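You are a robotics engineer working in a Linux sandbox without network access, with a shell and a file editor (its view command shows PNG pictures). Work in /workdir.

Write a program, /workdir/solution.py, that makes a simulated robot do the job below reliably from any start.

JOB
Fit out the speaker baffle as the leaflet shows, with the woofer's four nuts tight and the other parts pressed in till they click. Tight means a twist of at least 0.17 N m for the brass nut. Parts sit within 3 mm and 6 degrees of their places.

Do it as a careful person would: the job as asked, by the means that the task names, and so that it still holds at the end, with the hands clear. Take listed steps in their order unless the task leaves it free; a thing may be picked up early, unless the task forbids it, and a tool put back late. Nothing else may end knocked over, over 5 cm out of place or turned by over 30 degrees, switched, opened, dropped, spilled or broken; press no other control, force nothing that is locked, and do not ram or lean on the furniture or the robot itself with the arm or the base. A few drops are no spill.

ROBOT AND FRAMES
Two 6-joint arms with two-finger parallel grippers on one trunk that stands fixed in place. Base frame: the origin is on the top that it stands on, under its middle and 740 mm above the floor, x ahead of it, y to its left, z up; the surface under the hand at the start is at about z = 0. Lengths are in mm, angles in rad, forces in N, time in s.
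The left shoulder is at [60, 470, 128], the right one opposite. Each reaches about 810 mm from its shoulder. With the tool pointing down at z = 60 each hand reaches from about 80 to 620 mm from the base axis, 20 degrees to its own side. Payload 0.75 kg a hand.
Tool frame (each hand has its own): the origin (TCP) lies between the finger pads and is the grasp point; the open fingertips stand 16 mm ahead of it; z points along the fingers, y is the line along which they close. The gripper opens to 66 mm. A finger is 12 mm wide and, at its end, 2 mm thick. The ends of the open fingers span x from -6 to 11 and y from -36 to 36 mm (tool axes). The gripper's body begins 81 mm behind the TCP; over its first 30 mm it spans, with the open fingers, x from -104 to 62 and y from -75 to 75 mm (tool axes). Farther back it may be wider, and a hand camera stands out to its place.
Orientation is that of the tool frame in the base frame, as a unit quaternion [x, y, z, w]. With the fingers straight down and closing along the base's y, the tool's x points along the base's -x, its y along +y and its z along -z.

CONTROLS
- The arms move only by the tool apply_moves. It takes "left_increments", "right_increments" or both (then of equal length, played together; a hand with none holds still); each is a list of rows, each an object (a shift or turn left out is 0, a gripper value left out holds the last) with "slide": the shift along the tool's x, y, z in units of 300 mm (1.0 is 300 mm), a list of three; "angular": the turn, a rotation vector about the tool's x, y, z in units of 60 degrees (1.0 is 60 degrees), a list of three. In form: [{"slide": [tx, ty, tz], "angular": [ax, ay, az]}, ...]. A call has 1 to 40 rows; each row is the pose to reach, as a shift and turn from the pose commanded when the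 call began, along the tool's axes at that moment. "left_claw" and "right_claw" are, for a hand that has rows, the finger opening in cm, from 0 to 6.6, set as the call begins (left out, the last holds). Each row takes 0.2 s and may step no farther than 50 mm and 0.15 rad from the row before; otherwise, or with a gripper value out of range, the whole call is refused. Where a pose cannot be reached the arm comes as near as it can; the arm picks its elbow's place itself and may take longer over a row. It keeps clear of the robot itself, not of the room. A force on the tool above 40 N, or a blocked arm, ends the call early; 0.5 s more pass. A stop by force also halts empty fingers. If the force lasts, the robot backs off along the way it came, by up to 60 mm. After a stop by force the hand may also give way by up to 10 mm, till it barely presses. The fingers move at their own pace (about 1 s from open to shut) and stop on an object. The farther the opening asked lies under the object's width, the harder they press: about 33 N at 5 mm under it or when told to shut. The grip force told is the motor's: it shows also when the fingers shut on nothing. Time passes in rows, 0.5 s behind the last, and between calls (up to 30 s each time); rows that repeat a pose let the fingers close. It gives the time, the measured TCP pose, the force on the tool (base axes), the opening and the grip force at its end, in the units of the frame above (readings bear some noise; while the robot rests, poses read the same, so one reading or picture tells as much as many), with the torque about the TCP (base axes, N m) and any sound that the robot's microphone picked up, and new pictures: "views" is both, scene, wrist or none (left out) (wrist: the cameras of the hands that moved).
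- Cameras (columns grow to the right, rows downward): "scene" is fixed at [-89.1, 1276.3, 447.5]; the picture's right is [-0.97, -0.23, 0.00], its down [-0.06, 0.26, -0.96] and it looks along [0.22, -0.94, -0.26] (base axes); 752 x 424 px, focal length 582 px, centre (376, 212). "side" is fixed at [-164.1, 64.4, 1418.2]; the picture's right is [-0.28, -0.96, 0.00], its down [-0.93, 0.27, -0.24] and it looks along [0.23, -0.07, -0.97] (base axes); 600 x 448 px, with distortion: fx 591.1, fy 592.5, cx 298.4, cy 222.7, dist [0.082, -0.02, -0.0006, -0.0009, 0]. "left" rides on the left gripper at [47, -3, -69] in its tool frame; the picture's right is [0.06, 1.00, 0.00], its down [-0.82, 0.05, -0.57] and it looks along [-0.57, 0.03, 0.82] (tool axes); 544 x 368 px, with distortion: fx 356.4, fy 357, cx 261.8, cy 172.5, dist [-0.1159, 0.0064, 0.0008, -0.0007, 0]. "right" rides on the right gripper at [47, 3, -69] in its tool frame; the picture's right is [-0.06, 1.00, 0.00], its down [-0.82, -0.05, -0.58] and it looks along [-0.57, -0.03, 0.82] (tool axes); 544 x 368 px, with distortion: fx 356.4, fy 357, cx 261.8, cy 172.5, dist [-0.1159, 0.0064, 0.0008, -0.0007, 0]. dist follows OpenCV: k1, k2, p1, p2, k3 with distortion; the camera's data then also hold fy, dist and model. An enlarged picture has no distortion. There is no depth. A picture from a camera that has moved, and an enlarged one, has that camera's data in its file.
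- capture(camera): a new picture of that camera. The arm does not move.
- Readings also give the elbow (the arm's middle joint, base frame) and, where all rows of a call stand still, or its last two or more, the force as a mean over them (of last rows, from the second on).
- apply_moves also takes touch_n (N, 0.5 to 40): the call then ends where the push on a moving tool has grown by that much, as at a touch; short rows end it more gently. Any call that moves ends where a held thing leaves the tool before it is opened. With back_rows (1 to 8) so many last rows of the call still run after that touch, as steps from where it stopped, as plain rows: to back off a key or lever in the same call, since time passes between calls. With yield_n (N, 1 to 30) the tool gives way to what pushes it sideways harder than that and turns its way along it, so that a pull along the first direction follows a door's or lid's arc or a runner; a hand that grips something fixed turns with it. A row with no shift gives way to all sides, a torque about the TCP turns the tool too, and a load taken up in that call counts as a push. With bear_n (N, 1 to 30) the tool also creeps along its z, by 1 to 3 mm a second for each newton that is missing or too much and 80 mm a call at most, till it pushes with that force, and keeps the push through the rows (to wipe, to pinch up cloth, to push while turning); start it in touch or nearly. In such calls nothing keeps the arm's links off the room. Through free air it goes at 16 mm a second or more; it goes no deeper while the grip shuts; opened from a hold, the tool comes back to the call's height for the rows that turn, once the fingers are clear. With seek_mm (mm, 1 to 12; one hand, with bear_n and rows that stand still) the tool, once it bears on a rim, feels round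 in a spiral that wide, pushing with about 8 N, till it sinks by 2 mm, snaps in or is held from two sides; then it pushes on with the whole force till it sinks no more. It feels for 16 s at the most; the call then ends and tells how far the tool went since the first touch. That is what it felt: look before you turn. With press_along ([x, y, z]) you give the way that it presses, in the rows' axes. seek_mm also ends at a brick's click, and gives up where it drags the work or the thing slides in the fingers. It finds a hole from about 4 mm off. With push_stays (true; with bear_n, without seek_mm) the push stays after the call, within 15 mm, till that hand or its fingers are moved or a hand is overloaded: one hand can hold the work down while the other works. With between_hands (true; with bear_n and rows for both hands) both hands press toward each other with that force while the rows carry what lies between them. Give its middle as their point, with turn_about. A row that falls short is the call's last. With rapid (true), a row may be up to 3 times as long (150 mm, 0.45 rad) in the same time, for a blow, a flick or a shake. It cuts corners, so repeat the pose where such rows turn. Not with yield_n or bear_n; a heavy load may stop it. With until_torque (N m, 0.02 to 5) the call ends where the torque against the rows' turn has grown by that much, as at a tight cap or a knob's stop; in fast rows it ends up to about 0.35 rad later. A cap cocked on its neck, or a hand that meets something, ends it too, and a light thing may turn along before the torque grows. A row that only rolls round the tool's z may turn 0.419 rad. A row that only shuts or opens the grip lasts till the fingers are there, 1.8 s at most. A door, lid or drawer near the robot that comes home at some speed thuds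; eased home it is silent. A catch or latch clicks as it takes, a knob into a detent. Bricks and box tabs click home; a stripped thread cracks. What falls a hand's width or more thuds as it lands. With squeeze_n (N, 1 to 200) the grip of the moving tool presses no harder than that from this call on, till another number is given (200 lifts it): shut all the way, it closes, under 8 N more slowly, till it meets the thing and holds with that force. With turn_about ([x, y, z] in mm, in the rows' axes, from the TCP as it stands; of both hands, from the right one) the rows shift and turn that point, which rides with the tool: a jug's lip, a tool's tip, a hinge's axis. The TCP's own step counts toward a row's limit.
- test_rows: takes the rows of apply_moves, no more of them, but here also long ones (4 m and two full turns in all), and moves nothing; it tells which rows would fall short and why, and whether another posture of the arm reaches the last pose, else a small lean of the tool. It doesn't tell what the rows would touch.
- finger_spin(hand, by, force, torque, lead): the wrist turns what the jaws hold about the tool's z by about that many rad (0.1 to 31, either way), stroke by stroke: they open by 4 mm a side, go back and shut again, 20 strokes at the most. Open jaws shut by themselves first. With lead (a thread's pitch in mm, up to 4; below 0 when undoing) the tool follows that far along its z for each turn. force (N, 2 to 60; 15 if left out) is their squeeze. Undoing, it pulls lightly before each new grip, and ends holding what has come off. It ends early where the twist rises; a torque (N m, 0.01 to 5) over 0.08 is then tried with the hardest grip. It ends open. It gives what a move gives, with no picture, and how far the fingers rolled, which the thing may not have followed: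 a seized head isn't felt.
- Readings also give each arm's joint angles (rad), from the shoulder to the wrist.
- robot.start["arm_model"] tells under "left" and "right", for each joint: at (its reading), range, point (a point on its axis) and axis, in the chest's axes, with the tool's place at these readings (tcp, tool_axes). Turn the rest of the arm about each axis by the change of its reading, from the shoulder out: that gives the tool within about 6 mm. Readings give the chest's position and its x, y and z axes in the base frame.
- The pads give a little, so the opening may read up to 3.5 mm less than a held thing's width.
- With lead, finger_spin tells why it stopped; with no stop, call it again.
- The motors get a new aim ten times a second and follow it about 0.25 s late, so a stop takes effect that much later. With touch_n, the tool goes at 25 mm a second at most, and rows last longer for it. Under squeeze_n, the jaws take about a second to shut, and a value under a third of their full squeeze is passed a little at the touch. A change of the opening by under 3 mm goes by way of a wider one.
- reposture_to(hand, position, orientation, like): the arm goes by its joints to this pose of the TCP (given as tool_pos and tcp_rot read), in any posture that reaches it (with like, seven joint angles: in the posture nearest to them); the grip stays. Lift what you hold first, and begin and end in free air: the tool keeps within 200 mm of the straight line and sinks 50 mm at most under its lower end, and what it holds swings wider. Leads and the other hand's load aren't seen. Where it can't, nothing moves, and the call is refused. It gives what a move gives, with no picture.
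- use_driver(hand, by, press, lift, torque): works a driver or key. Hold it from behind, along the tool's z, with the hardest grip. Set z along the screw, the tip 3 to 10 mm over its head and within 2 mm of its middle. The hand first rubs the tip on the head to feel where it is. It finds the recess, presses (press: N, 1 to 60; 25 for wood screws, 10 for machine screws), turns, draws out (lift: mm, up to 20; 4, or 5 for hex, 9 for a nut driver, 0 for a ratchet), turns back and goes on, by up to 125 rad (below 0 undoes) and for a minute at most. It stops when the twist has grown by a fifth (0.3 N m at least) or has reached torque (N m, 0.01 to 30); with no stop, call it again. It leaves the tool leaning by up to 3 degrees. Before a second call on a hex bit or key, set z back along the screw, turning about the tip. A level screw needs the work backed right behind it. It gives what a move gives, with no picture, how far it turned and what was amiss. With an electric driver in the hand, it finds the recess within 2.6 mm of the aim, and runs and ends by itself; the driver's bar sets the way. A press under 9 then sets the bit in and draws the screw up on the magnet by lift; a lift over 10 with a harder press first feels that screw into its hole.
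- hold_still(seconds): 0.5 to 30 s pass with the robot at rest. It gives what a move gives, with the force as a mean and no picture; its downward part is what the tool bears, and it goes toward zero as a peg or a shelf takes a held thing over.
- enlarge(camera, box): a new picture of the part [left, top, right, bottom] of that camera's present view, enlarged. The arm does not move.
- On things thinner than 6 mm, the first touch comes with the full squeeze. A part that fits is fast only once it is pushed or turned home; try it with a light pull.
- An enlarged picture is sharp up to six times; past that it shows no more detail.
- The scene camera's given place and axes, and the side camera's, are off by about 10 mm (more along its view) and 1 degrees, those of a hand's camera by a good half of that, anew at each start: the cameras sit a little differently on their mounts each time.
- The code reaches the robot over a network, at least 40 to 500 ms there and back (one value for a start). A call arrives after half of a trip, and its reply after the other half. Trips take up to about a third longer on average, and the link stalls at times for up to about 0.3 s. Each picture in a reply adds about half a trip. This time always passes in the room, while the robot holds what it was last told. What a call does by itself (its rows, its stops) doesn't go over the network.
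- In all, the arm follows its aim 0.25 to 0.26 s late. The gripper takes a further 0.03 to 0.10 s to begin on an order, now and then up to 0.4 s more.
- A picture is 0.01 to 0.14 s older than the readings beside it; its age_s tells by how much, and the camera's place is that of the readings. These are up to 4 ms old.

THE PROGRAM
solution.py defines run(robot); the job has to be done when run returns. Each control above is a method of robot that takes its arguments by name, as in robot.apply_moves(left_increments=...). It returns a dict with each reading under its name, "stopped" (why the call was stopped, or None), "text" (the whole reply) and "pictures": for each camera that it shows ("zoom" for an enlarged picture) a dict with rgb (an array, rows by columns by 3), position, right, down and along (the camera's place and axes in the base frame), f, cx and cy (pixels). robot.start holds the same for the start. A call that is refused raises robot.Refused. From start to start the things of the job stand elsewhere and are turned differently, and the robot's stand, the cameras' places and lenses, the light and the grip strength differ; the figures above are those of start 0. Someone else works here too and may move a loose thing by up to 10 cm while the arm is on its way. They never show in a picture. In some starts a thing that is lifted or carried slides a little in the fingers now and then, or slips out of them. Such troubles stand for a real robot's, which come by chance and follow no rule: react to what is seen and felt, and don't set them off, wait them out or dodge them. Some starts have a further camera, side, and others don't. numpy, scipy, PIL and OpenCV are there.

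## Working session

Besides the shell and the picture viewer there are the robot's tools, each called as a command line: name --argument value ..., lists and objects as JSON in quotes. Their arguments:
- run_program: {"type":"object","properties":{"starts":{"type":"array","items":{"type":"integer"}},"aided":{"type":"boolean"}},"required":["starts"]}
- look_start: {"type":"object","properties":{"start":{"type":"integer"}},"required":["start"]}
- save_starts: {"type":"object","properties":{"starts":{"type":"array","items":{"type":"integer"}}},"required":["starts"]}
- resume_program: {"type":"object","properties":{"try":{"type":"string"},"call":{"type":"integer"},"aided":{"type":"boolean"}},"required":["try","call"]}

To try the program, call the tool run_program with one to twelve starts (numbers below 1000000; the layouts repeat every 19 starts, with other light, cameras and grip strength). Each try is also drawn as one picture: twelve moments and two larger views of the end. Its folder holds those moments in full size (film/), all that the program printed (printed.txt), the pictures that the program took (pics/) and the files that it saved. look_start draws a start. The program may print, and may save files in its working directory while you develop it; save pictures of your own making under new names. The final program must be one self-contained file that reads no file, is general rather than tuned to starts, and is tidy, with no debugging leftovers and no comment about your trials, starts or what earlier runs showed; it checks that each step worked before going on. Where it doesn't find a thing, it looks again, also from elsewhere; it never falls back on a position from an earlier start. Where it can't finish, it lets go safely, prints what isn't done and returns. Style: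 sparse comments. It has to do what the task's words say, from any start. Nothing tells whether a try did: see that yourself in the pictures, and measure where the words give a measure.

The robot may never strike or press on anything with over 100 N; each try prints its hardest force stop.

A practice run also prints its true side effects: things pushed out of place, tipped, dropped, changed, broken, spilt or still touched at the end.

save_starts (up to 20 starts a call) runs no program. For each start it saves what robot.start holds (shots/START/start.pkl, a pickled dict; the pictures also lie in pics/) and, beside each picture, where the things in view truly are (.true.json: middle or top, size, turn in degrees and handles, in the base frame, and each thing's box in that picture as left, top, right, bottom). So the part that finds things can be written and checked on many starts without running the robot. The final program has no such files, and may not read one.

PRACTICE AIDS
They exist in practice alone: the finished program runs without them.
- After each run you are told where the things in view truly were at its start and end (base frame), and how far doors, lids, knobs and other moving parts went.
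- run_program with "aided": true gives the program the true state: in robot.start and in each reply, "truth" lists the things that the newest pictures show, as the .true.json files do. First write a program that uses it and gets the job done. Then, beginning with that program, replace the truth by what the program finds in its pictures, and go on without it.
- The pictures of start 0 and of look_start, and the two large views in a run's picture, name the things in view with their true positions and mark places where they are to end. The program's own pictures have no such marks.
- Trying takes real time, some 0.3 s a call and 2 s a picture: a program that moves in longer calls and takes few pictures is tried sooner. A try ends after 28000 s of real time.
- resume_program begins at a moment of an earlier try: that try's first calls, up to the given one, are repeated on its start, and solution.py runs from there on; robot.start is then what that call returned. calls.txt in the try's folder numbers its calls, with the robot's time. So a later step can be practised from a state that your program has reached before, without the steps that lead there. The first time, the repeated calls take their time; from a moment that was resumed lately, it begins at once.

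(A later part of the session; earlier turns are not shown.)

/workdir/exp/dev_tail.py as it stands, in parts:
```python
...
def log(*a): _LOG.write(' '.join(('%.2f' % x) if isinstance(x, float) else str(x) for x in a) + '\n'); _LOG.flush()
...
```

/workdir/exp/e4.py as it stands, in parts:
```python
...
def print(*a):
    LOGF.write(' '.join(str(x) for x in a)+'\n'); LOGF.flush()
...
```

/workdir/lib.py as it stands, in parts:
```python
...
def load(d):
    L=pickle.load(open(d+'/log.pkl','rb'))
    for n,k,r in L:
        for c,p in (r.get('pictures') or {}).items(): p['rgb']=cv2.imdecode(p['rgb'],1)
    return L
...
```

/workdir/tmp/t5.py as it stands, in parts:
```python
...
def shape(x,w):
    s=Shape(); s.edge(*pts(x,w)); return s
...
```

```bash
cd /workdir; cat > tmp/c2.py <<'E'
import sys,pickle,numpy as np
np.set_printoptions(precision=1,suppress=True,linewidth=200)
a=sys.argv[1:]
while a:
    d,i0,i1=a[:3]; a=a[3:]; L=pickle.load(open('/workdir/runs/'+d+'/log.pkl','rb')); print(d); q0=None
    for i in range(int(i0),int(i1)+1):
        n,k,r=L[i]
        if n!='apply_moves': print(i,n); continue
        s='left' if 'left_increments' in k else 'right'; q=np.array(r[s+'_joint angles'])[[0,1,3,4,5,6]]; q0=q if q0 is None else q0
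        print(i,r['time'],s[0],len(k[s+'_increments']),np.array(r[s+'_tool_pos']),'F',np.array(r[s+'_contact_force']),'M',(np.array(r[s+'_moment'])*100).round(),'dq',((q-q0)*1000).round(),'w',r[s+'_grip_width'],r.get('heard') or '',r['stopped'] or '')
E
python3 tmp/c2.py 024_start44 546 555 024_start50 809 818 024_start54 555 563 024_start40 861 869 024_start43 739 747 024_start45 724 733 024_start45 766 778
```

```text
024_start44
546 989.2 r 1 [377.4 -37.2  91.4] F [0.5 0.9 2.7] M [-12.  11.   0.] dq [0. 0. 0. 0. 0. 0.] w 16.2  
547 990.1 r 1 [377.1 -37.7  87.3] F [-3.3 -3.5 -0.7] M [ 7. -4.  3.] dq [0. 7. 0. 0. 0. 6.] w 16.2  
548 991.0 r 1 [377.4 -37.8  85.8] F [-3.3 -4.5  0. ] M [ 8. -6.  3.] dq [ 0. 11.  0.  0.  0.  6.] w 16.2  
549 991.9 r 1 [377.5 -37.8  85.7] F [-1.3 -1.6  1.7] M [-9.  5.  2.] dq [-2. 11.  0.  0.  0.  6.] w 16.2  
550 992.8 r 1 [378.2 -36.9  83.7] F [1.3 2.  3.1] M [-12.  11.   0.] dq [ -2.  11.   5.   0. -14.   6.] w 16.2  
551 993.7 r 1 [378.4 -36.7  82.6] F [0.9 2.7 2.3] M [-11.  13.  -3.] dq [ -2.  11.   9.   0. -19.   6.] w 16.2  
552 994.6 r 1 [378.6 -36.6  82.2] F [0.3 1.7 2.6] M [-10.   9.   3.] dq [ -2.  11.  10.   0. -21.   6.] w 16.2  
553 995.5 r 1 [378.4 -36.6  81.7] F [0.5 0.6 9.9] M [-21.  11.  -2.] dq [ -2.  11.  10.   0. -21.   6.] w 16.2 snap 
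554 996.4 r 1 [378.5 -36.5  81.7] F [-1.  -1.9  2.9] M [-1.  0.  2.] dq [ -2.  11.  10.   0. -23.   9.] w 16.2 pop 
555 998.4 r 6 [378.7 -36.1 114.5] F [-0.7 -2.5 -2.4] M [14. -4. -1.] dq [   0.   13. -100.    0.   96.   11.] w 16.2  
024_start50
809 1588.7 r 6 [ 325.6 -290.3   93.8] F [0.5 1.2 2.5] M [-5. 15.  0.] dq [0. 0. 0. 0. 0. 0.] w 16.4  
810 1589.6 r 1 [ 327.  -290.7   91.5] F [0.7 0.2 2.4] M [-8. 14. -1.] dq [-4.  7.  2.  0. -7. -3.] w 16.4  
811 1590.4 r 1 [ 327.3 -290.8   89.8] F [-0.1  1.1  3.5] M [-7. 15.  1.] dq [ -4.  11.   5.   0. -12.  -3.] w 16.4  
812 1591.3 r 1 [ 327.2 -290.5   87.7] F [-0.8  0.6  2.7] M [-11.  13.   1.] dq [ -4.  16.   5.   0. -17.  -3.] w 16.4  
813 1592.1 r 1 [ 327.7 -290.7   86. ] F [1.4 0.9 2.2] M [-12.  11.   2.] dq [ -6.  16.  12.   0. -28.  -5.] w 16.4  
814 1592.9 r 1 [ 328.3 -290.4   85.1] F [0.8 2.  2.3] M [-12.   8.   0.] dq [ -6.  18.  14.   0. -36.  -7.] w 16.4  
815 1593.8 r 1 [ 328.4 -290.4   83.6] F [1.1 0.3 2. ] M [-11.  15.   1.] dq [ -6.  20.  16.   0. -42.  -7.] w 16.4  
816 1594.6 r 1 [ 328.5 -290.4   83.4] F [ 0.8 -0.5 10.9] M [-14.  26.   4.] dq [ -6.  20.  17.   0. -42.  -7.] w 16.1 snap 
817 1595.5 r 1 [ 328.5 -290.4   83.4] F [-2.7 -1.7  6.4] M [-3.  5. -2.] dq [ -6.  20.  17.   0. -43.  -7.] w 16.1 pop 
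818 1597.3 r 6 [ 328.6 -290.3  117. ] F [-0.6 -0.6 -3.9] M [12. -7. -2.] dq [ -7. -22. -56.   0.  84.  -5.] w 16.3  
024_start54
555 1017.6 l 5 [379.4  70.4  96. ] F [ 0.3 -0.3  2.2] M [12.  4. -1.] dq [0. 0. 0. 0. 0. 0.] w 16.4  
556 1018.4 l 1 [378.8  69.4  93.9] F [ 0.9 -0.1  2.5] M [13.  4. -1.] dq [ 2.  3.  1.  0. -2.  0.] w 16.4  
557 1019.3 l 1 [377.5  68.5  92.2] F [ 0.9 -1.4  2. ] M [10.  4. -1.] dq [ 4.  5.  5.  0. -7.  4.] w 16.4  
558 1020.2 l 1 [377.1  69.   90. ] F [ 2.3 -2.1  1.7] M [11.  9. -5.] dq [  5.   5.  12.   0. -13.   4.] w 16.4  
559 1021.0 l 1 [376.5  68.8  88.6] F [ 1.5 -2.   2.1] M [13.  4. -1.] dq [  5.   5.  15.   0. -16.   6.] w 16.4  
560 1021.9 l 1 [376.3  68.2  84.5] F [ 1.6 -2.8  2.4] M [12.  5.  4.] dq [  5.   5.  29.   1. -35.   6.] w 16.4  
561 1022.8 l 1 [376.2  68.7  83.8] F [ 1.2 -1.7  8.6] M [13. 13.  2.] dq [  5.   5.  31.   3. -37.   4.] w 16.4 snap 
562 1023.8 l 1 [376.3  68.8  83.9] F [-1.2  1.   2.9] M [ 4. 10.  0.] dq [  5.   5.  31.   3. -35.   4.] w 16.4  
563 1025.7 l 6 [376.6  69.3 111.3] F [ 1.   0.  -3.4] M [-8. -7.  1.] dq [  4.   3. -56.   1.  69.   4.] w 16.4 pop 
024_start40
861 1426.7 r 1 [322.3 -85.7  91.2] F [0.5 0.2 1.8] M [-16.   7.   4.] dq [0. 0. 0. 0. 0. 0.] w 16.4  
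862 1427.4 r 1 [322.5 -86.   89.9] F [0.2 1.3 1.5] M [-2.  4. -3.] dq [-2.  0.  4. -2. -4.  0.] w 16.4  
863 1428.2 r 1 [322.5 -86.7  88.3] F [1.2 1.9 2.1] M [-11.   8.   0.] dq [-2.  0. 11. -4. -9.  0.] w 16.4  
864 1429.0 r 1 [322.8 -86.5  84.9] F [1.4 2.  2.5] M [-7.  7.  2.] dq [ -2.   0.  21.  -2. -26.   0.] w 16.4  
865 1429.7 r 1 [322.5 -87.   83.6] F [2.2 2.3 2.2] M [-9.  9. -1.] dq [ -2.   0.  26.  -4. -32.   0.] w 16.4  
866 1430.5 r 1 [322.8 -86.5  83.2] F [0.6 2.  1.6] M [-9.  9. -4.] dq [  0.   0.  26.  -4. -37.   0.] w 16.4  
867 1431.3 r 1 [322.8 -86.2  82.9] F [ 0.8  1.6 10. ] M [-14.   7.  -3.] dq [  0.   0.  28.  -4. -37.   0.] w 16.5 snap, pop 
868 1432.2 r 1 [322.4 -86.7  83. ] F [-1.5 -1.4  0.8] M [ 3.  0. -3.] dq [  0.   0.  28.  -4. -33.   0.] w 16.5  
869 1434.0 r 6 [322.6 -85.9 114.9] F [ 0.6  0.3 -2.4] M [11. -5. -4.] dq [  0. -16. -54.  -4.  77.  -2.] w 16.5  
024_start43
739 1168.0 r 1 [243.  -42.7  72.3] F [1.  1.8 2.1] M [-15.   2.  -1.] dq [0. 0. 0. 0. 0. 0.] w 11.0  
740 1168.8 r 1 [242.4 -42.5  71. ] F [-0.5  0.8  2.3] M [-14.   7.   3.] dq [ 2.  2.  2.  0. -6.  0.] w 11.0  
741 1169.7 r 1 [242.3 -42.6  70.5] F [0.3 0.8 2.1] M [-13.   5.   2.] dq [ 2.  4.  4.  0. -6.  0.] w 11.0  
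742 1170.5 r 1 [242.  -42.4  68.5] F [-0.2  2.6  5.5] M [-10.   1.   3.] dq [  2.   4.   7.   2. -12.   0.] w 11.0  
743 1171.3 r 1 [241.2 -42.5  66.1] F [1.2 3.1 3.6] M [-13.   0.   1.] dq [  4.   4.  16.   2. -23.   0.] w 11.0  
744 1172.1 r 1 [241.1 -42.4  65.2] F [1.4 3.3 6.5] M [-9.  1. -2.] dq [  4.   5.  18.   2. -26.   2.] w 11.0  
745 1173.0 r 1 [241.1 -42.5  65.1] F [3.2 4.9 8.6] M [14.  2.  3.] dq [  5.   5.  19.   0. -26.   3.] w 11.0 snap 
746 1174.3 r 1 [236.5 -42.1  65.4] F [-2.6 -2.9  1.5] M [12.  1. -2.] dq [ 12.   5.  18.   4. -18.   3.] w 21.7 pop 
747 1176.1 r 6 [238.3 -44.8 109.6] F [ 0.7 -0.6 -3. ] M [12. -3.  0.] dq [  9. -31. -75.   0. 129.   0.] w 21.7  
024_start45
724 1185.8 r 1 [ 222.3 -117.6   73.1] F [0.3 0.8 2.8] M [-12.   9.   1.] dq [0. 0. 0. 0. 0. 0.] w 10.9  
725 1186.6 r 1 [ 222.2 -118.1   71.6] F [0.  0.4 2.2] M [-7.  4.  1.] dq [ 0.  4.  0.  0. -2.  4.] w 10.9  
726 1187.4 r 1 [ 222.1 -118.1   70.3] F [0.5 0.4 2.1] M [-12.   6.  -3.] dq [ 0.  5.  3.  0. -6.  4.] w 10.9  
727 1188.2 r 1 [ 222.9 -118.3   68.6] F [-0.6  0.4  2.1] M [-15.   5.   0.] dq [ -5.   7.   7.   8. -14.  -5.] w 10.9  
728 1189.1 r 1 [ 222.7 -118.1   67.7] F [-0.5  0.3  2.1] M [-11.   2.   0.] dq [ -5.   7.  10.  10. -19.  -5.] w 10.9  
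729 1189.9 r 1 [ 222.8 -118.4   65.7] F [-1.   0.6  2.5] M [-10.   2.   1.] dq [ -5.  12.  10.  10. -21.  -5.] w 10.9 pop 
730 1190.7 r 1 [ 222.6 -118.    64.8] F [ 0.7 -0.4  4.1] M [-15.   9.  -3.] dq [ -5.  14.  10.  10. -23.  -5.] w 10.9  
731 1191.5 r 1 [ 222.6 -117.8   64.4] F [0.2 0.7 8.9] M [-14.   0.   0.] dq [ -5.  16.  10.  10. -25.  -5.] w 10.9 snap, snap 
732 1192.8 r 1 [ 220.3 -117.    64.8] F [-1.7  0.7  7.7] M [-21.  10.  -4.] dq [  0.  14.  12.  15. -25.  -5.] w 21.5 pop 
733 1194.8 r 6 [ 221.1 -117.8  111.9] F [ 0.2  1.3 -4.4] M [12. -1.  0.] dq [ -2. -47. -79.  10. 136.  -5.] w 21.6  
024_start45
766 1233.9 r 1 [ 252.  -120.    84.2] F [1.  0.4 2. ] M [-14.   7.  -3.] dq [0. 0. 0. 0. 0. 0.] w 14.5  
767 1234.7 r 1 [ 252.1 -119.7   83.7] F [0.4 0.9 1.8] M [-11.  10.   5.] dq [ 0.  0.  2.  0. -4.  0.] w 14.5  
768 1235.5 r 1 [ 251.8 -120.2   81.9] F [1.2 0.9 2.7] M [-12.   8.  -2.] dq [ 0.  0.  7.  0. -9.  0.] w 14.5  
769 1236.3 r 1 [ 251.6 -120.4   79.7] F [0.6 0.1 1.8] M [-11.   8.   2.] dq [  0.   3.  11.   0. -16.   0.] w 14.5  
770 1237.1 r 1 [ 251.5 -120.2   79. ] F [0.3 0.5 1.3] M [-15.   9.   0.] dq [  0.   5.  12.   0. -20.   0.] w 14.5  
771 1237.9 r 1 [ 251.2 -119.9   76. ] F [-1.7 -1.7  0.7] M [ 3. -5.  3.] dq [  0.  12.  14.   7. -23.  -4.] w 14.5 pop 
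772 1238.8 r 1 [ 251.3 -119.8   75.8] F [0.2 1.7 2.3] M [-14.   2.   2.] dq [ -2.  12.  14.   7. -23.  -5.] w 14.5  
773 1239.5 r 1 [ 251.5 -119.8   74.7] F [0.4 0.9 3.4] M [-16.   8.  -2.] dq [ -2.  14.  14.   7. -27.  -5.] w 14.5  
774 1240.4 r 1 [ 251.5 -119.4   74. ] F [ 0.6 -0.3  5.8] M [-20.   4.   4.] dq [ -2.  16.  16.   7. -30.  -5.] w 14.5  
775 1241.2 r 1 [ 251.5 -119.7   72.2] F [0.7 2.  6.5] M [-5.  8.  1.] dq [ -2.  16.  23.   7. -41.  -7.] w 14.5 snap 
776 1242.0 r 1 [ 251.7 -119.9   71.6] F [1.5 1.8 7.9] M [-10.  11.   0.] dq [ -2.  17.  23.   5. -41.  -5.] w 14.5  
777 1242.8 r 1 [ 251.5 -119.9   69.2] F [4.2 6.1 7.4] M [-2. -1. -2.] dq [ -2.  23.  23.   7. -44.  -5.] w 14.5 snap 
778 1244.1 r 1 [ 249.5 -120.9   66.6] F [-0.9 -1.2 -0.6] M [12. -9. -4.] dq [  0.  26.  28.   9. -41.  -5.] w 25.7  
```

```bash
cd /workdir; python3 tmp/c2.py 024_start50 995 1003 024_start50 1078 1085 024_start54 677 684 024_start48 748 753 024_start39 828 833  024_start39 737 742; grep -a -A45 "^small capacitor" runs/024_start54/out.txt | grep -av crept | head -20;  grep -a -B12 "review" runs/024_start54/out.txt | grep -a -B40 "DONE small cap" | tail -30; grep -a -A60 "^resistor right final" runs/024_start43/out.txt | head -32 | cut -c1-170
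```

```text
024_start50
995 1748.4 r 1 [ 212.4 -291.6   74.7] F [1.8 3.5 7.2] M [-5.  5.  0.] dq [0. 0. 0. 0. 0. 0.] w 14.6  
996 1749.2 r 1 [ 212.1 -291.5   73.9] F [2.6 3.1 9.2] M [ 2. -3.  0.] dq [ 0.  3.  2.  0. -2.  0.] w 14.6  
997 1750.1 r 1 [ 212.  -291.5   73.8] F [ 3.8  4.7 10.1] M [-4.  5.  4.] dq [ 0.  3.  2.  0. -2.  0.] w 14.6  
998 1750.9 r 1 [ 211.4 -291.7   73.1] F [ 3.9  4.4 10.5] M [ 3. -7. -1.] dq [ 6.  5.  3. -3. -2.  4.] w 14.6  
999 1751.8 r 1 [ 211.3 -291.9   72.3] F [ 3.5  5.7 10.8] M [-3. -6.  2.] dq [ 6.  7.  3. -3. -2.  2.] w 14.6  
1000 1752.6 r 1 [ 210.9 -292.6   70.9] F [ 5.5  6.1 14.2] M [-10.  -1.   2.] dq [ 6.  7. 10. -3. -9.  0.] w 14.6 snap 
1001 1754.0 r 1 [ 210.4 -295.7   68.9] F [ 0.1 -3.  -1. ] M [ 1. -7.  2.] dq [-1. 12. 14. -5. -5. -5.] w 25.3  
1002 1755.8 r 6 [ 209.3 -294.8  117.3] F [ 0.7  1.1 -4.2] M [13. -8.  1.] dq [  2. -77. -93.  -3. 192.   0.] w 25.4 pop 
1003 capture
024_start50
1078 1837.3 r 1 [ 183.6 -286.5   81.1] F [0.2 1.  2.9] M [-14.   9.  -2.] dq [0. 0. 0. 0. 0. 0.] w 0.0  
1079 1838.2 r 1 [ 183.6 -286.7   80.9] F [0.  0.4 2. ] M [-16.   6.   1.] dq [ 0.  0.  0.  0.  0. -4.] w 0.0  
1080 1839.0 r 1 [ 184.1 -286.7   78.8] F [-0.3 -1.3  1.8] M [0. 3. 0.] dq [ 2.  7.  4. -2. -7.  9.] w 0.0  
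1081 1840.0 r 1 [ 184.1 -285.9   76.9] F [1.  0.5 3.7] M [-11.   9.  -2.] dq [  9.  14.   6.  -9. -16.  14.] w 0.0  
1082 1840.8 r 1 [ 184.1 -285.8   76.7] F [-0.5  1.4 11.6] M [-20.   8.   0.] dq [  9.  14.   7.  -9. -17.  14.] w 0.0 snap 
1083 1841.6 r 1 [ 184.2 -285.9   76.7] F [ 0.8 -0.4  7.8] M [-13.   4.  -3.] dq [  5.  14.   7.  -5. -17.   9.] w 0.0 pop 
1084 1843.5 r 6 [ 183.7 -287.1  111.3] F [ 0.  -0.4 -3.5] M [  7. -12.   4.] dq [  5. -54. -68.  -7. 126.  12.] w 0.0 snap 
1085 test_rows
024_start54
677 1181.2 r 1 [262.6  59.9  76.4] F [-0.6 -0.1  3.9] M [-23.   4.   1.] dq [0. 0. 0. 0. 0. 0.] w 14.6  
678 1182.0 r 1 [262.6  60.   74.6] F [1.4 2.1 7. ] M [-20.   3.   4.] dq [-2.  2.  5.  0. -7.  0.] w 14.6  
679 1182.9 r 1 [262.8  59.7  73.5] F [ 0.  -1.8  5.2] M [ 20. -14.   1.] dq [ -2.   2.   8.   0. -10.   0.] w 14.6  
680 1183.8 r 1 [262.7  59.7  73. ] F [3.6 5.9 9.7] M [-10.  -3.  -1.] dq [ -2.   2.  10.   0. -12.   0.] w 14.6  
681 1184.6 r 1 [262.7  59.7  69.7] F [3.2 6.4 9.8] M [-1. -8.  1.] dq [ -2.   7.  10.   0. -14.   0.] w 14.6 snap 
682 1186.0 r 1 [261.3  58.9  67.5] F [2.3 5.3 4.3] M [-7. 18. -2.] dq [  1.   9.  15.   0. -14.   0.] w 25.6  
683 1187.9 r 6 [255.4  54.  108.8] F [-0.4 -0.2 -2.7] M [14. -8.  3.] dq [  8. -31. -54.   0. 110.  -5.] w 25.6 pop 
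684 capture
024_start48
748 1524.1 r 1 [ 286.  -321.4   73.3] F [0.  0.  8.2] M [-10.  13.   4.] dq [0. 0. 0. 0. 0. 0.] w 14.6  
749 1525.2 r 1 [ 285.9 -321.2   72. ] F [2.5 2.2 8.9] M [-2. 13.  1.] dq [ 0.  2.  5.  0. -7.  0.] w 14.6  
750 1526.4 r 1 [ 285.9 -321.4   71.1] F [ 0.9  1.  10.3] M [-3.  9.  0.] dq [ 0.  3.  5.  0. -9.  0.] w 14.6  
751 1527.5 r 1 [ 285.8 -321.5   68.9] F [5.1 3.9 7.4] M [-4. -2. -2.] dq [ -4.  10.   7.   5. -14.  -7.] w 14.6 snap 
752 1529.1 r 1 [ 284.9 -321.5   68.5] F [-2.9 -1.5 -0.7] M [12. -9. -2.] dq [-4. 12.  7.  7. -9. -7.] w 25.6  
753 1531.3 r 6 [ 284.7 -322.8  116.7] F [ 0.3  0.4 -3.9] M [10. -5.  0.] dq [ -4. -70. -91.   3. 174.   2.] w 25.6  
024_start39
828 1345.9 r 1 [272.2 -92.5  75.9] F [1.3 1.4 4.7] M [-10.   8.   2.] dq [0. 0. 0. 0. 0. 0.] w 14.5  
829 1346.7 r 1 [272.2 -92.5  75.5] F [1.  0.1 6.9] M [-14.   6.   6.] dq [ 0.  0.  0.  0. -2.  0.] w 14.5  
830 1347.6 r 1 [272.6 -92.6  74.1] F [0.1 1.6 7.3] M [ 2. 10.  2.] dq [ 0.  2.  4.  0. -7.  0.] w 14.5  
831 1348.4 r 1 [272.4 -92.5  70.7] F [3.  4.6 6.1] M [-3.  0. -2.] dq [  0.   9.   5.  -2. -13.   0.] w 14.5 snap 
832 1349.8 r 1 [269.8 -91.5  69.6] F [-1.9  0.6  1.2] M [11. -9.  0.] dq [  3.  10.   7.   5. -13.  -2.] w 25.6  
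833 1351.6 r 6 [270.4 -92.6 116. ] F [-1.3 -0.7 -2.8] M [ 9. -6.  2.] dq [  0. -38. -80.   8. 127.  -2.] w 25.5  
024_start39
737 1298.0 r 1 [244.4 -91.6  70.6] F [-1.   1.9  3. ] M [-11.   8.   1.] dq [0. 0. 0. 0. 0. 0.] w 10.5  
738 1298.8 r 1 [244.1 -91.8  69. ] F [1.2 3.2 2.3] M [-7.  6. -3.] dq [ 0.  0.  5.  0. -7.  0.] w 10.5  
739 1299.6 r 1 [244.1 -91.7  68.6] F [-0.6  1.5  2.8] M [-12.   6.  -4.] dq [ 0.  2.  5.  0. -9.  0.] w 10.5  
740 1300.5 r 1 [244.2 -91.3  67.4] F [-0.2  0.8  7.7] M [-1. 14.  1.] dq [  0.   2.   8.   0. -14.   0.] w 10.5 snap 
741 1301.8 r 1 [247.7 -91.8  67.4] F [2.2 2.2 5.5] M [-10.   2.  -3.] dq [ -5.   2.   8.  -7. -21.   0.] w 20.9  
742 1303.6 r 6 [246.4 -93.9 113.5] F [ 0.  -0.7 -3.1] M [ 9. -5. -2.] dq [ -5. -53. -74.  -5. 126.  -2.] w 22.2  
small capacitor right final 2.89 lean 12.00 to [  0. -48.  11.] tilt 0.00 t 1153.50
 before grasp [ 0.4  0.6 -0.   0.1 -0.1 -0. ] 0.70 145 T[289, -155, 22] tilt 0 yaw 160
 gripped 14.60 of 16 [1.2 0.4 0.1] F[0.5 1.2 4.3] Mz 0.05 w 14.6/33 t 1164 
 in hand [-0.2  0.  -0.1  0.3 -0.3 -0.1] [ 4.4  0.  26.6] 0.79 78 14.60
 carrier [-0.2 -0.1 -0. ] yaw -90.73 z 9.73 0.77 568 0.79 170
 in hand [ 0.1  0.1 -0.1 -0.2  0.2  0. ] [ 4.5  0.1 26.5] 0.76 78 14.60
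 carrier [0.  0.3 0.5] yaw -90.73 z 10.25 0.74 601 0.76 163
 hover [ 1.5  2.1 23.5] [-0.5 -0.2  0.2] F[0.8 2.1 2.9] Mz -0.01 w 14.6/33 t 1170 
 carrier [-0.2 -0.2 -0.5] yaw -90.69 z 9.72 0.73 938 0.83 174
 review [-0.3  0.2 -0.6] 0.71 117 T[260, 66, 57] tilt 1 yaw 147 T[309, 185, 29] tilt 0 yaw -90
 carrier [-0.3 -0.3  0.7] yaw -90.47 z 10.38 0.74 687 0.80 255
 review [ 0.1  0.2 -0.2] 0.77 115 T[260, 66, 57] tilt 1 yaw 147 T[309, 185, 29] tilt 0 yaw -90
DONE small capacitor clicks 7 1209.60
 recognise large capacitor moved [ 0.6  0.1 -1.6] foot [ 267.6 -209.6   10.3] tilt 89.33 0.72 199
  truth T[263, -225, 11] tilt 90 yaw -177 1218.50
large capacitor right relay 6.79 lean 50.00 to [176.2  18.1   0. ] tilt 0.00 t 1218.50
 before grasp [0.5 0.2 0.4 0.  0.  0. ] 0.71 199 T[263, -225, 11] tilt 90 yaw -177
 gripped 20.30 of 22 [-1.  -1.  -1.4] F[-3.2 -3.9  7.4] Mz 0.11 w 20.3/33 t 1233 
 in hand [ 0.8  0.1  0.5 -0.1 -0.5  0.1] [19.5  0.1 22.9] 0.67 153 20.30
 set down [0.5 1.3 1.2] F[ 0.5 -1.4  9.1] Mz 0.19 w 20.3/33 t 1245 
resistor right final 2.13 lean 0.00 to [  0.  -75.1  11. ] tilt 0.00 t 1144.70
 before grasp [ 0.2  0.4 -0.2  0.2 -0.1  0.2] 0.79 160 T[227, -203, 17] tilt 0 yaw -87
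 gripped 11.00 of 12 [0.2 0.4 0.5] F[0.5 1.8 8.3] Mz -0.01 w 11.0/33 t 1155 
 in hand [ 0.  -0.2 -0.6  0.4 -1.  -0. ] [ 1.6 -0.2 21.5] 0.70 123 11.00
 carrier [ 0.3  0.3 -1. ] yaw -91.04 z 9.10 0.79 515 0.80 250
 in hand [ 0.1  0.1 -0.2 -0.1  0.   0.1] [ 1.7 -0.1 21.4] 0.76 123 11.00
 carrier [ 0.1 -0.1 -0.1] yaw -90.97 z 9.00 0.77 362 0.76 219
 hover [-2.4  1.7 17.3] [ 0.2 -0.2  0.1] F[-2.5 -5.3 -1. ] Mz -0.03 w 11.0/33 t 1161 
  crept [ 1.2  1.9 15.6] met 0.00 F[-0.8  0.2  1. ] Mz 0.00 w 11.0/32 t 1163 
  crept [ 1.2  1.  14.5] met 0.85 F[0.9 1.4 2.7] Mz -0.03 w 11.0/33 t 1164 
  crept [ 1.   0.6 13.8] met 0.20 F[0.  1.7 2.9] Mz -0.05 w 11.0/33 t 1165 
  crept [ 1.   0.2 11.2] met -0.35 F[0.3 1.6 2. ] Mz -0.01 w 11.0/33 t 1166 
  crept [ 1.6 -0.8  9.4] met -0.90 F[1.4 2.6 1.1] Mz -0.03 w 11.0/33 t 1166 
  crept [ 1.7 -0.5  9. ] met -0.10 F[1.1 1.2 1.8] Mz 0.03 w 11.0/33 t 1167 
  crept [ 1.8 -0.3  7.9] met 0.10 F[1.  1.8 2.1] Mz -0.01 w 11.0/33 t 1168 
  crept [ 1.2 -0.   6.6] met 0.25 F[-0.5  0.8  2.3] Mz 0.03 w 11.0/33 t 1169 
  crept [ 1.1 -0.1  6.1] met 0.00 F[0.3 0.8 2.1] Mz 0.02 w 11.0/33 t 1170 
  crept [0.8 0.1 4.1] met 3.40 F[-0.2  2.6  5.5] Mz 0.03 w 11.0/33 t 1170 
  crept [-0.  -0.   1.7] met 1.50 F[1.2 3.1 3.6] Mz 0.01 w 11.0/33 t 1171 
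  crept [-0.1  0.1  0.9] met 4.40 F[1.4 3.3 6.5] Mz -0.02 w 11.0/33 t 1172 
  crept [-0.1 -0.   0.7] met 6.50 F[3.2 4.9 8.6] Mz 0.03 w 11.0/33 t 1173 heard: snap
 carrier [-0.4 -0.1 -0.2] yaw -91.07 z 8.84 0.82 769 0.84 301
 review [ 0.2 -0.2  1. ] 0.82 148 T[235, -36, 54] tilt 0 yaw -91 T[313, 81, 29] tilt 0 yaw -91
 carrier [0.1 0.  0.2] yaw -91.07 z 9.08 0.79 748 0.78 262
 review [ 0.1 -0.2  0.9] 0.82 144 T[235, -36, 54] tilt 0 yaw -91 T[313, 81, 29] tilt 0 yaw -91
  crept [ 0.8  0.7 15.4] met 0.00 F[-0.8 -0.2  1.2] Mz -0.01 w 0.0/26 t 1182 
  crept [ 0.7  0.3 13.5] met -0.10 F[-0.2 -1.2  1. ] Mz -0.01 w 0.0/26 t 1182 
  crept [ 0.7  0.1 13.1] met 0.90 F[0.2 1.3 2.1] Mz 0.01 w 0.0/26 t 1183 
  crept [ 0.6  0.  11.6] met 0.35 F[-0.3  0.2  1.9] Mz 0.03 w 0.0/25 t 1184 
  crept [ 0.5 -0.1 11.3] met 0.40 F[-0.1  1.5  2.3] Mz 0.00 w 0.0/26 t 1185 
  crept [ 0.4 -0.4  9.7] met 0.60 F[-0.3 -1.5  2.6] Mz -0.01 w 0.0/25 t 1186 
  crept [0.6 0.1 7.7] met 0.00 F[0.9 1.3 2.1] Mz 0.05 w 0.0/25 t 1186 
```

```bash
cd /workdir; ls runs/024_start39 | grep -i "resist\|small_cap" ; ls runs/024_start43 | grep -i "resist"; python3 - <<'E'
import pickle,cv2,numpy as np
L=pickle.load(open('/workdir/runs/024_start39/log.pkl','rb'))
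def pic(i):
    p=list(L[i][2]['pictures'].values())[0]; return cv2.imdecode(p['rgb'],1)[:,:,::-1]
ids=[i for i in range(690,750) if L[i][2].get('pictures')]; print([(i,L[i][0]) for i in ids])
ims=[cv2.resize(pic(i),None,fx=1.7,fy=1.7,interpolation=cv2.INTER_CUBIC) for i in ids[-4:]]
cv2.imwrite('/workdir/tmp/v.png',np.vstack([np.hstack(ims[:2]),np.hstack(ims[2:])]))
E
```

```text
o_689_seeresistor.jpg
o_694_preresistor.jpg
o_704_seeresistor.jpg
o_706_preresistor.jpg
o_717_seeresistor.jpg
o_719_preresistor.jpg
o_724_hoverresistor.jpg
o_726_hoverresistor.jpg
o_744_hoverresistor.jpg
o_744_reviewresistor.jpg
o_750_seesmall_capacitor.jpg
o_809_presmall_capacitor.jpg
o_814_hoversmall_capacitor.jpg
o_816_hoversmall_capacitor.jpg
o_835_hoversmall_capacitor.jpg
o_835_reviewsmall_capacitor.jpg
o_722_seeresistor.jpg
o_724_preresistor.jpg
o_730_hoverresistor.jpg
o_732_hoverresistor.jpg
o_749_hoverresistor.jpg
o_749_reviewresistor.jpg
o_751_hoverresistor.jpg
o_751_reviewresistor.jpg
[(693, 'capture'), (698, 'capture'), (703, 'enlarge'), (705, 'capture'), (711, 'capture'), (716, 'enlarge'), (718, 'capture'), (723, 'capture'), (725, 'capture'), (743, 'capture'), (749, 'enlarge')]Traceback (most recent call last):
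  File "<stdin>", line 7, in <module>
    return _nx.concatenate(arrs, 1, dtype=dtype, casting=casting)
           ~~~~~~~~~~~~~~~^^^^^^^^^^^^^^^^^^^^^^^^^^^^^^^^^^^^^^^
ValueError: all the input array dimensions except for the concatenation axis must match exactly, but along dimension 0, the array at index 0 has size 626 and the array at index 1 has size 631
```

View /workdir/tmp/v.png

```text
The path /workdir/tmp/v.png does not exist. Please provide a valid path.
```

```bash
cd /workdir; cat > tmp/pics.py <<'E'
import pickle,cv2,numpy as np,sys
# pics.py RUN i,j,k [scale] [x0 y0 x1 y1]
L=pickle.load(open('/workdir/runs/'+sys.argv[1]+'/log.pkl','rb')); s=float(sys.argv[3]) if len(sys.argv)>3 else 1.4
box=list(map(int,sys.argv[4:8])) or [0,0,544,368]
def pic(i):
    while not L[i][2].get('pictures'): i-=1
    p=list(L[i][2]['pictures'].values())[0]; im=cv2.resize(cv2.imdecode(p['rgb'],1)[:,:,::-1],(544,368),interpolation=cv2.INTER_AREA)
    im=cv2.resize(im[box[1]:box[3],box[0]:box[2]],None,fx=s,fy=s,interpolation=cv2.INTER_CUBIC); cv2.putText(im,str(i),(4,16),0,0.6,(0,0,255),2); return im
ims=[pic(int(i)) for i in sys.argv[2].split(',')]; w=max(1,1600//ims[0].shape[1])
while len(ims)%w and len(ims)>w: ims.append(ims[0]*0)
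cv2.imwrite('/workdir/tmp/v.png',np.vstack([np.hstack(ims[i:i+w]) for i in range(0,len(ims),w)]))
E
python3 tmp/pics.py 024_start39 723,725,743,814 2.8 130 90 410 340
```

```text
(no output)
```

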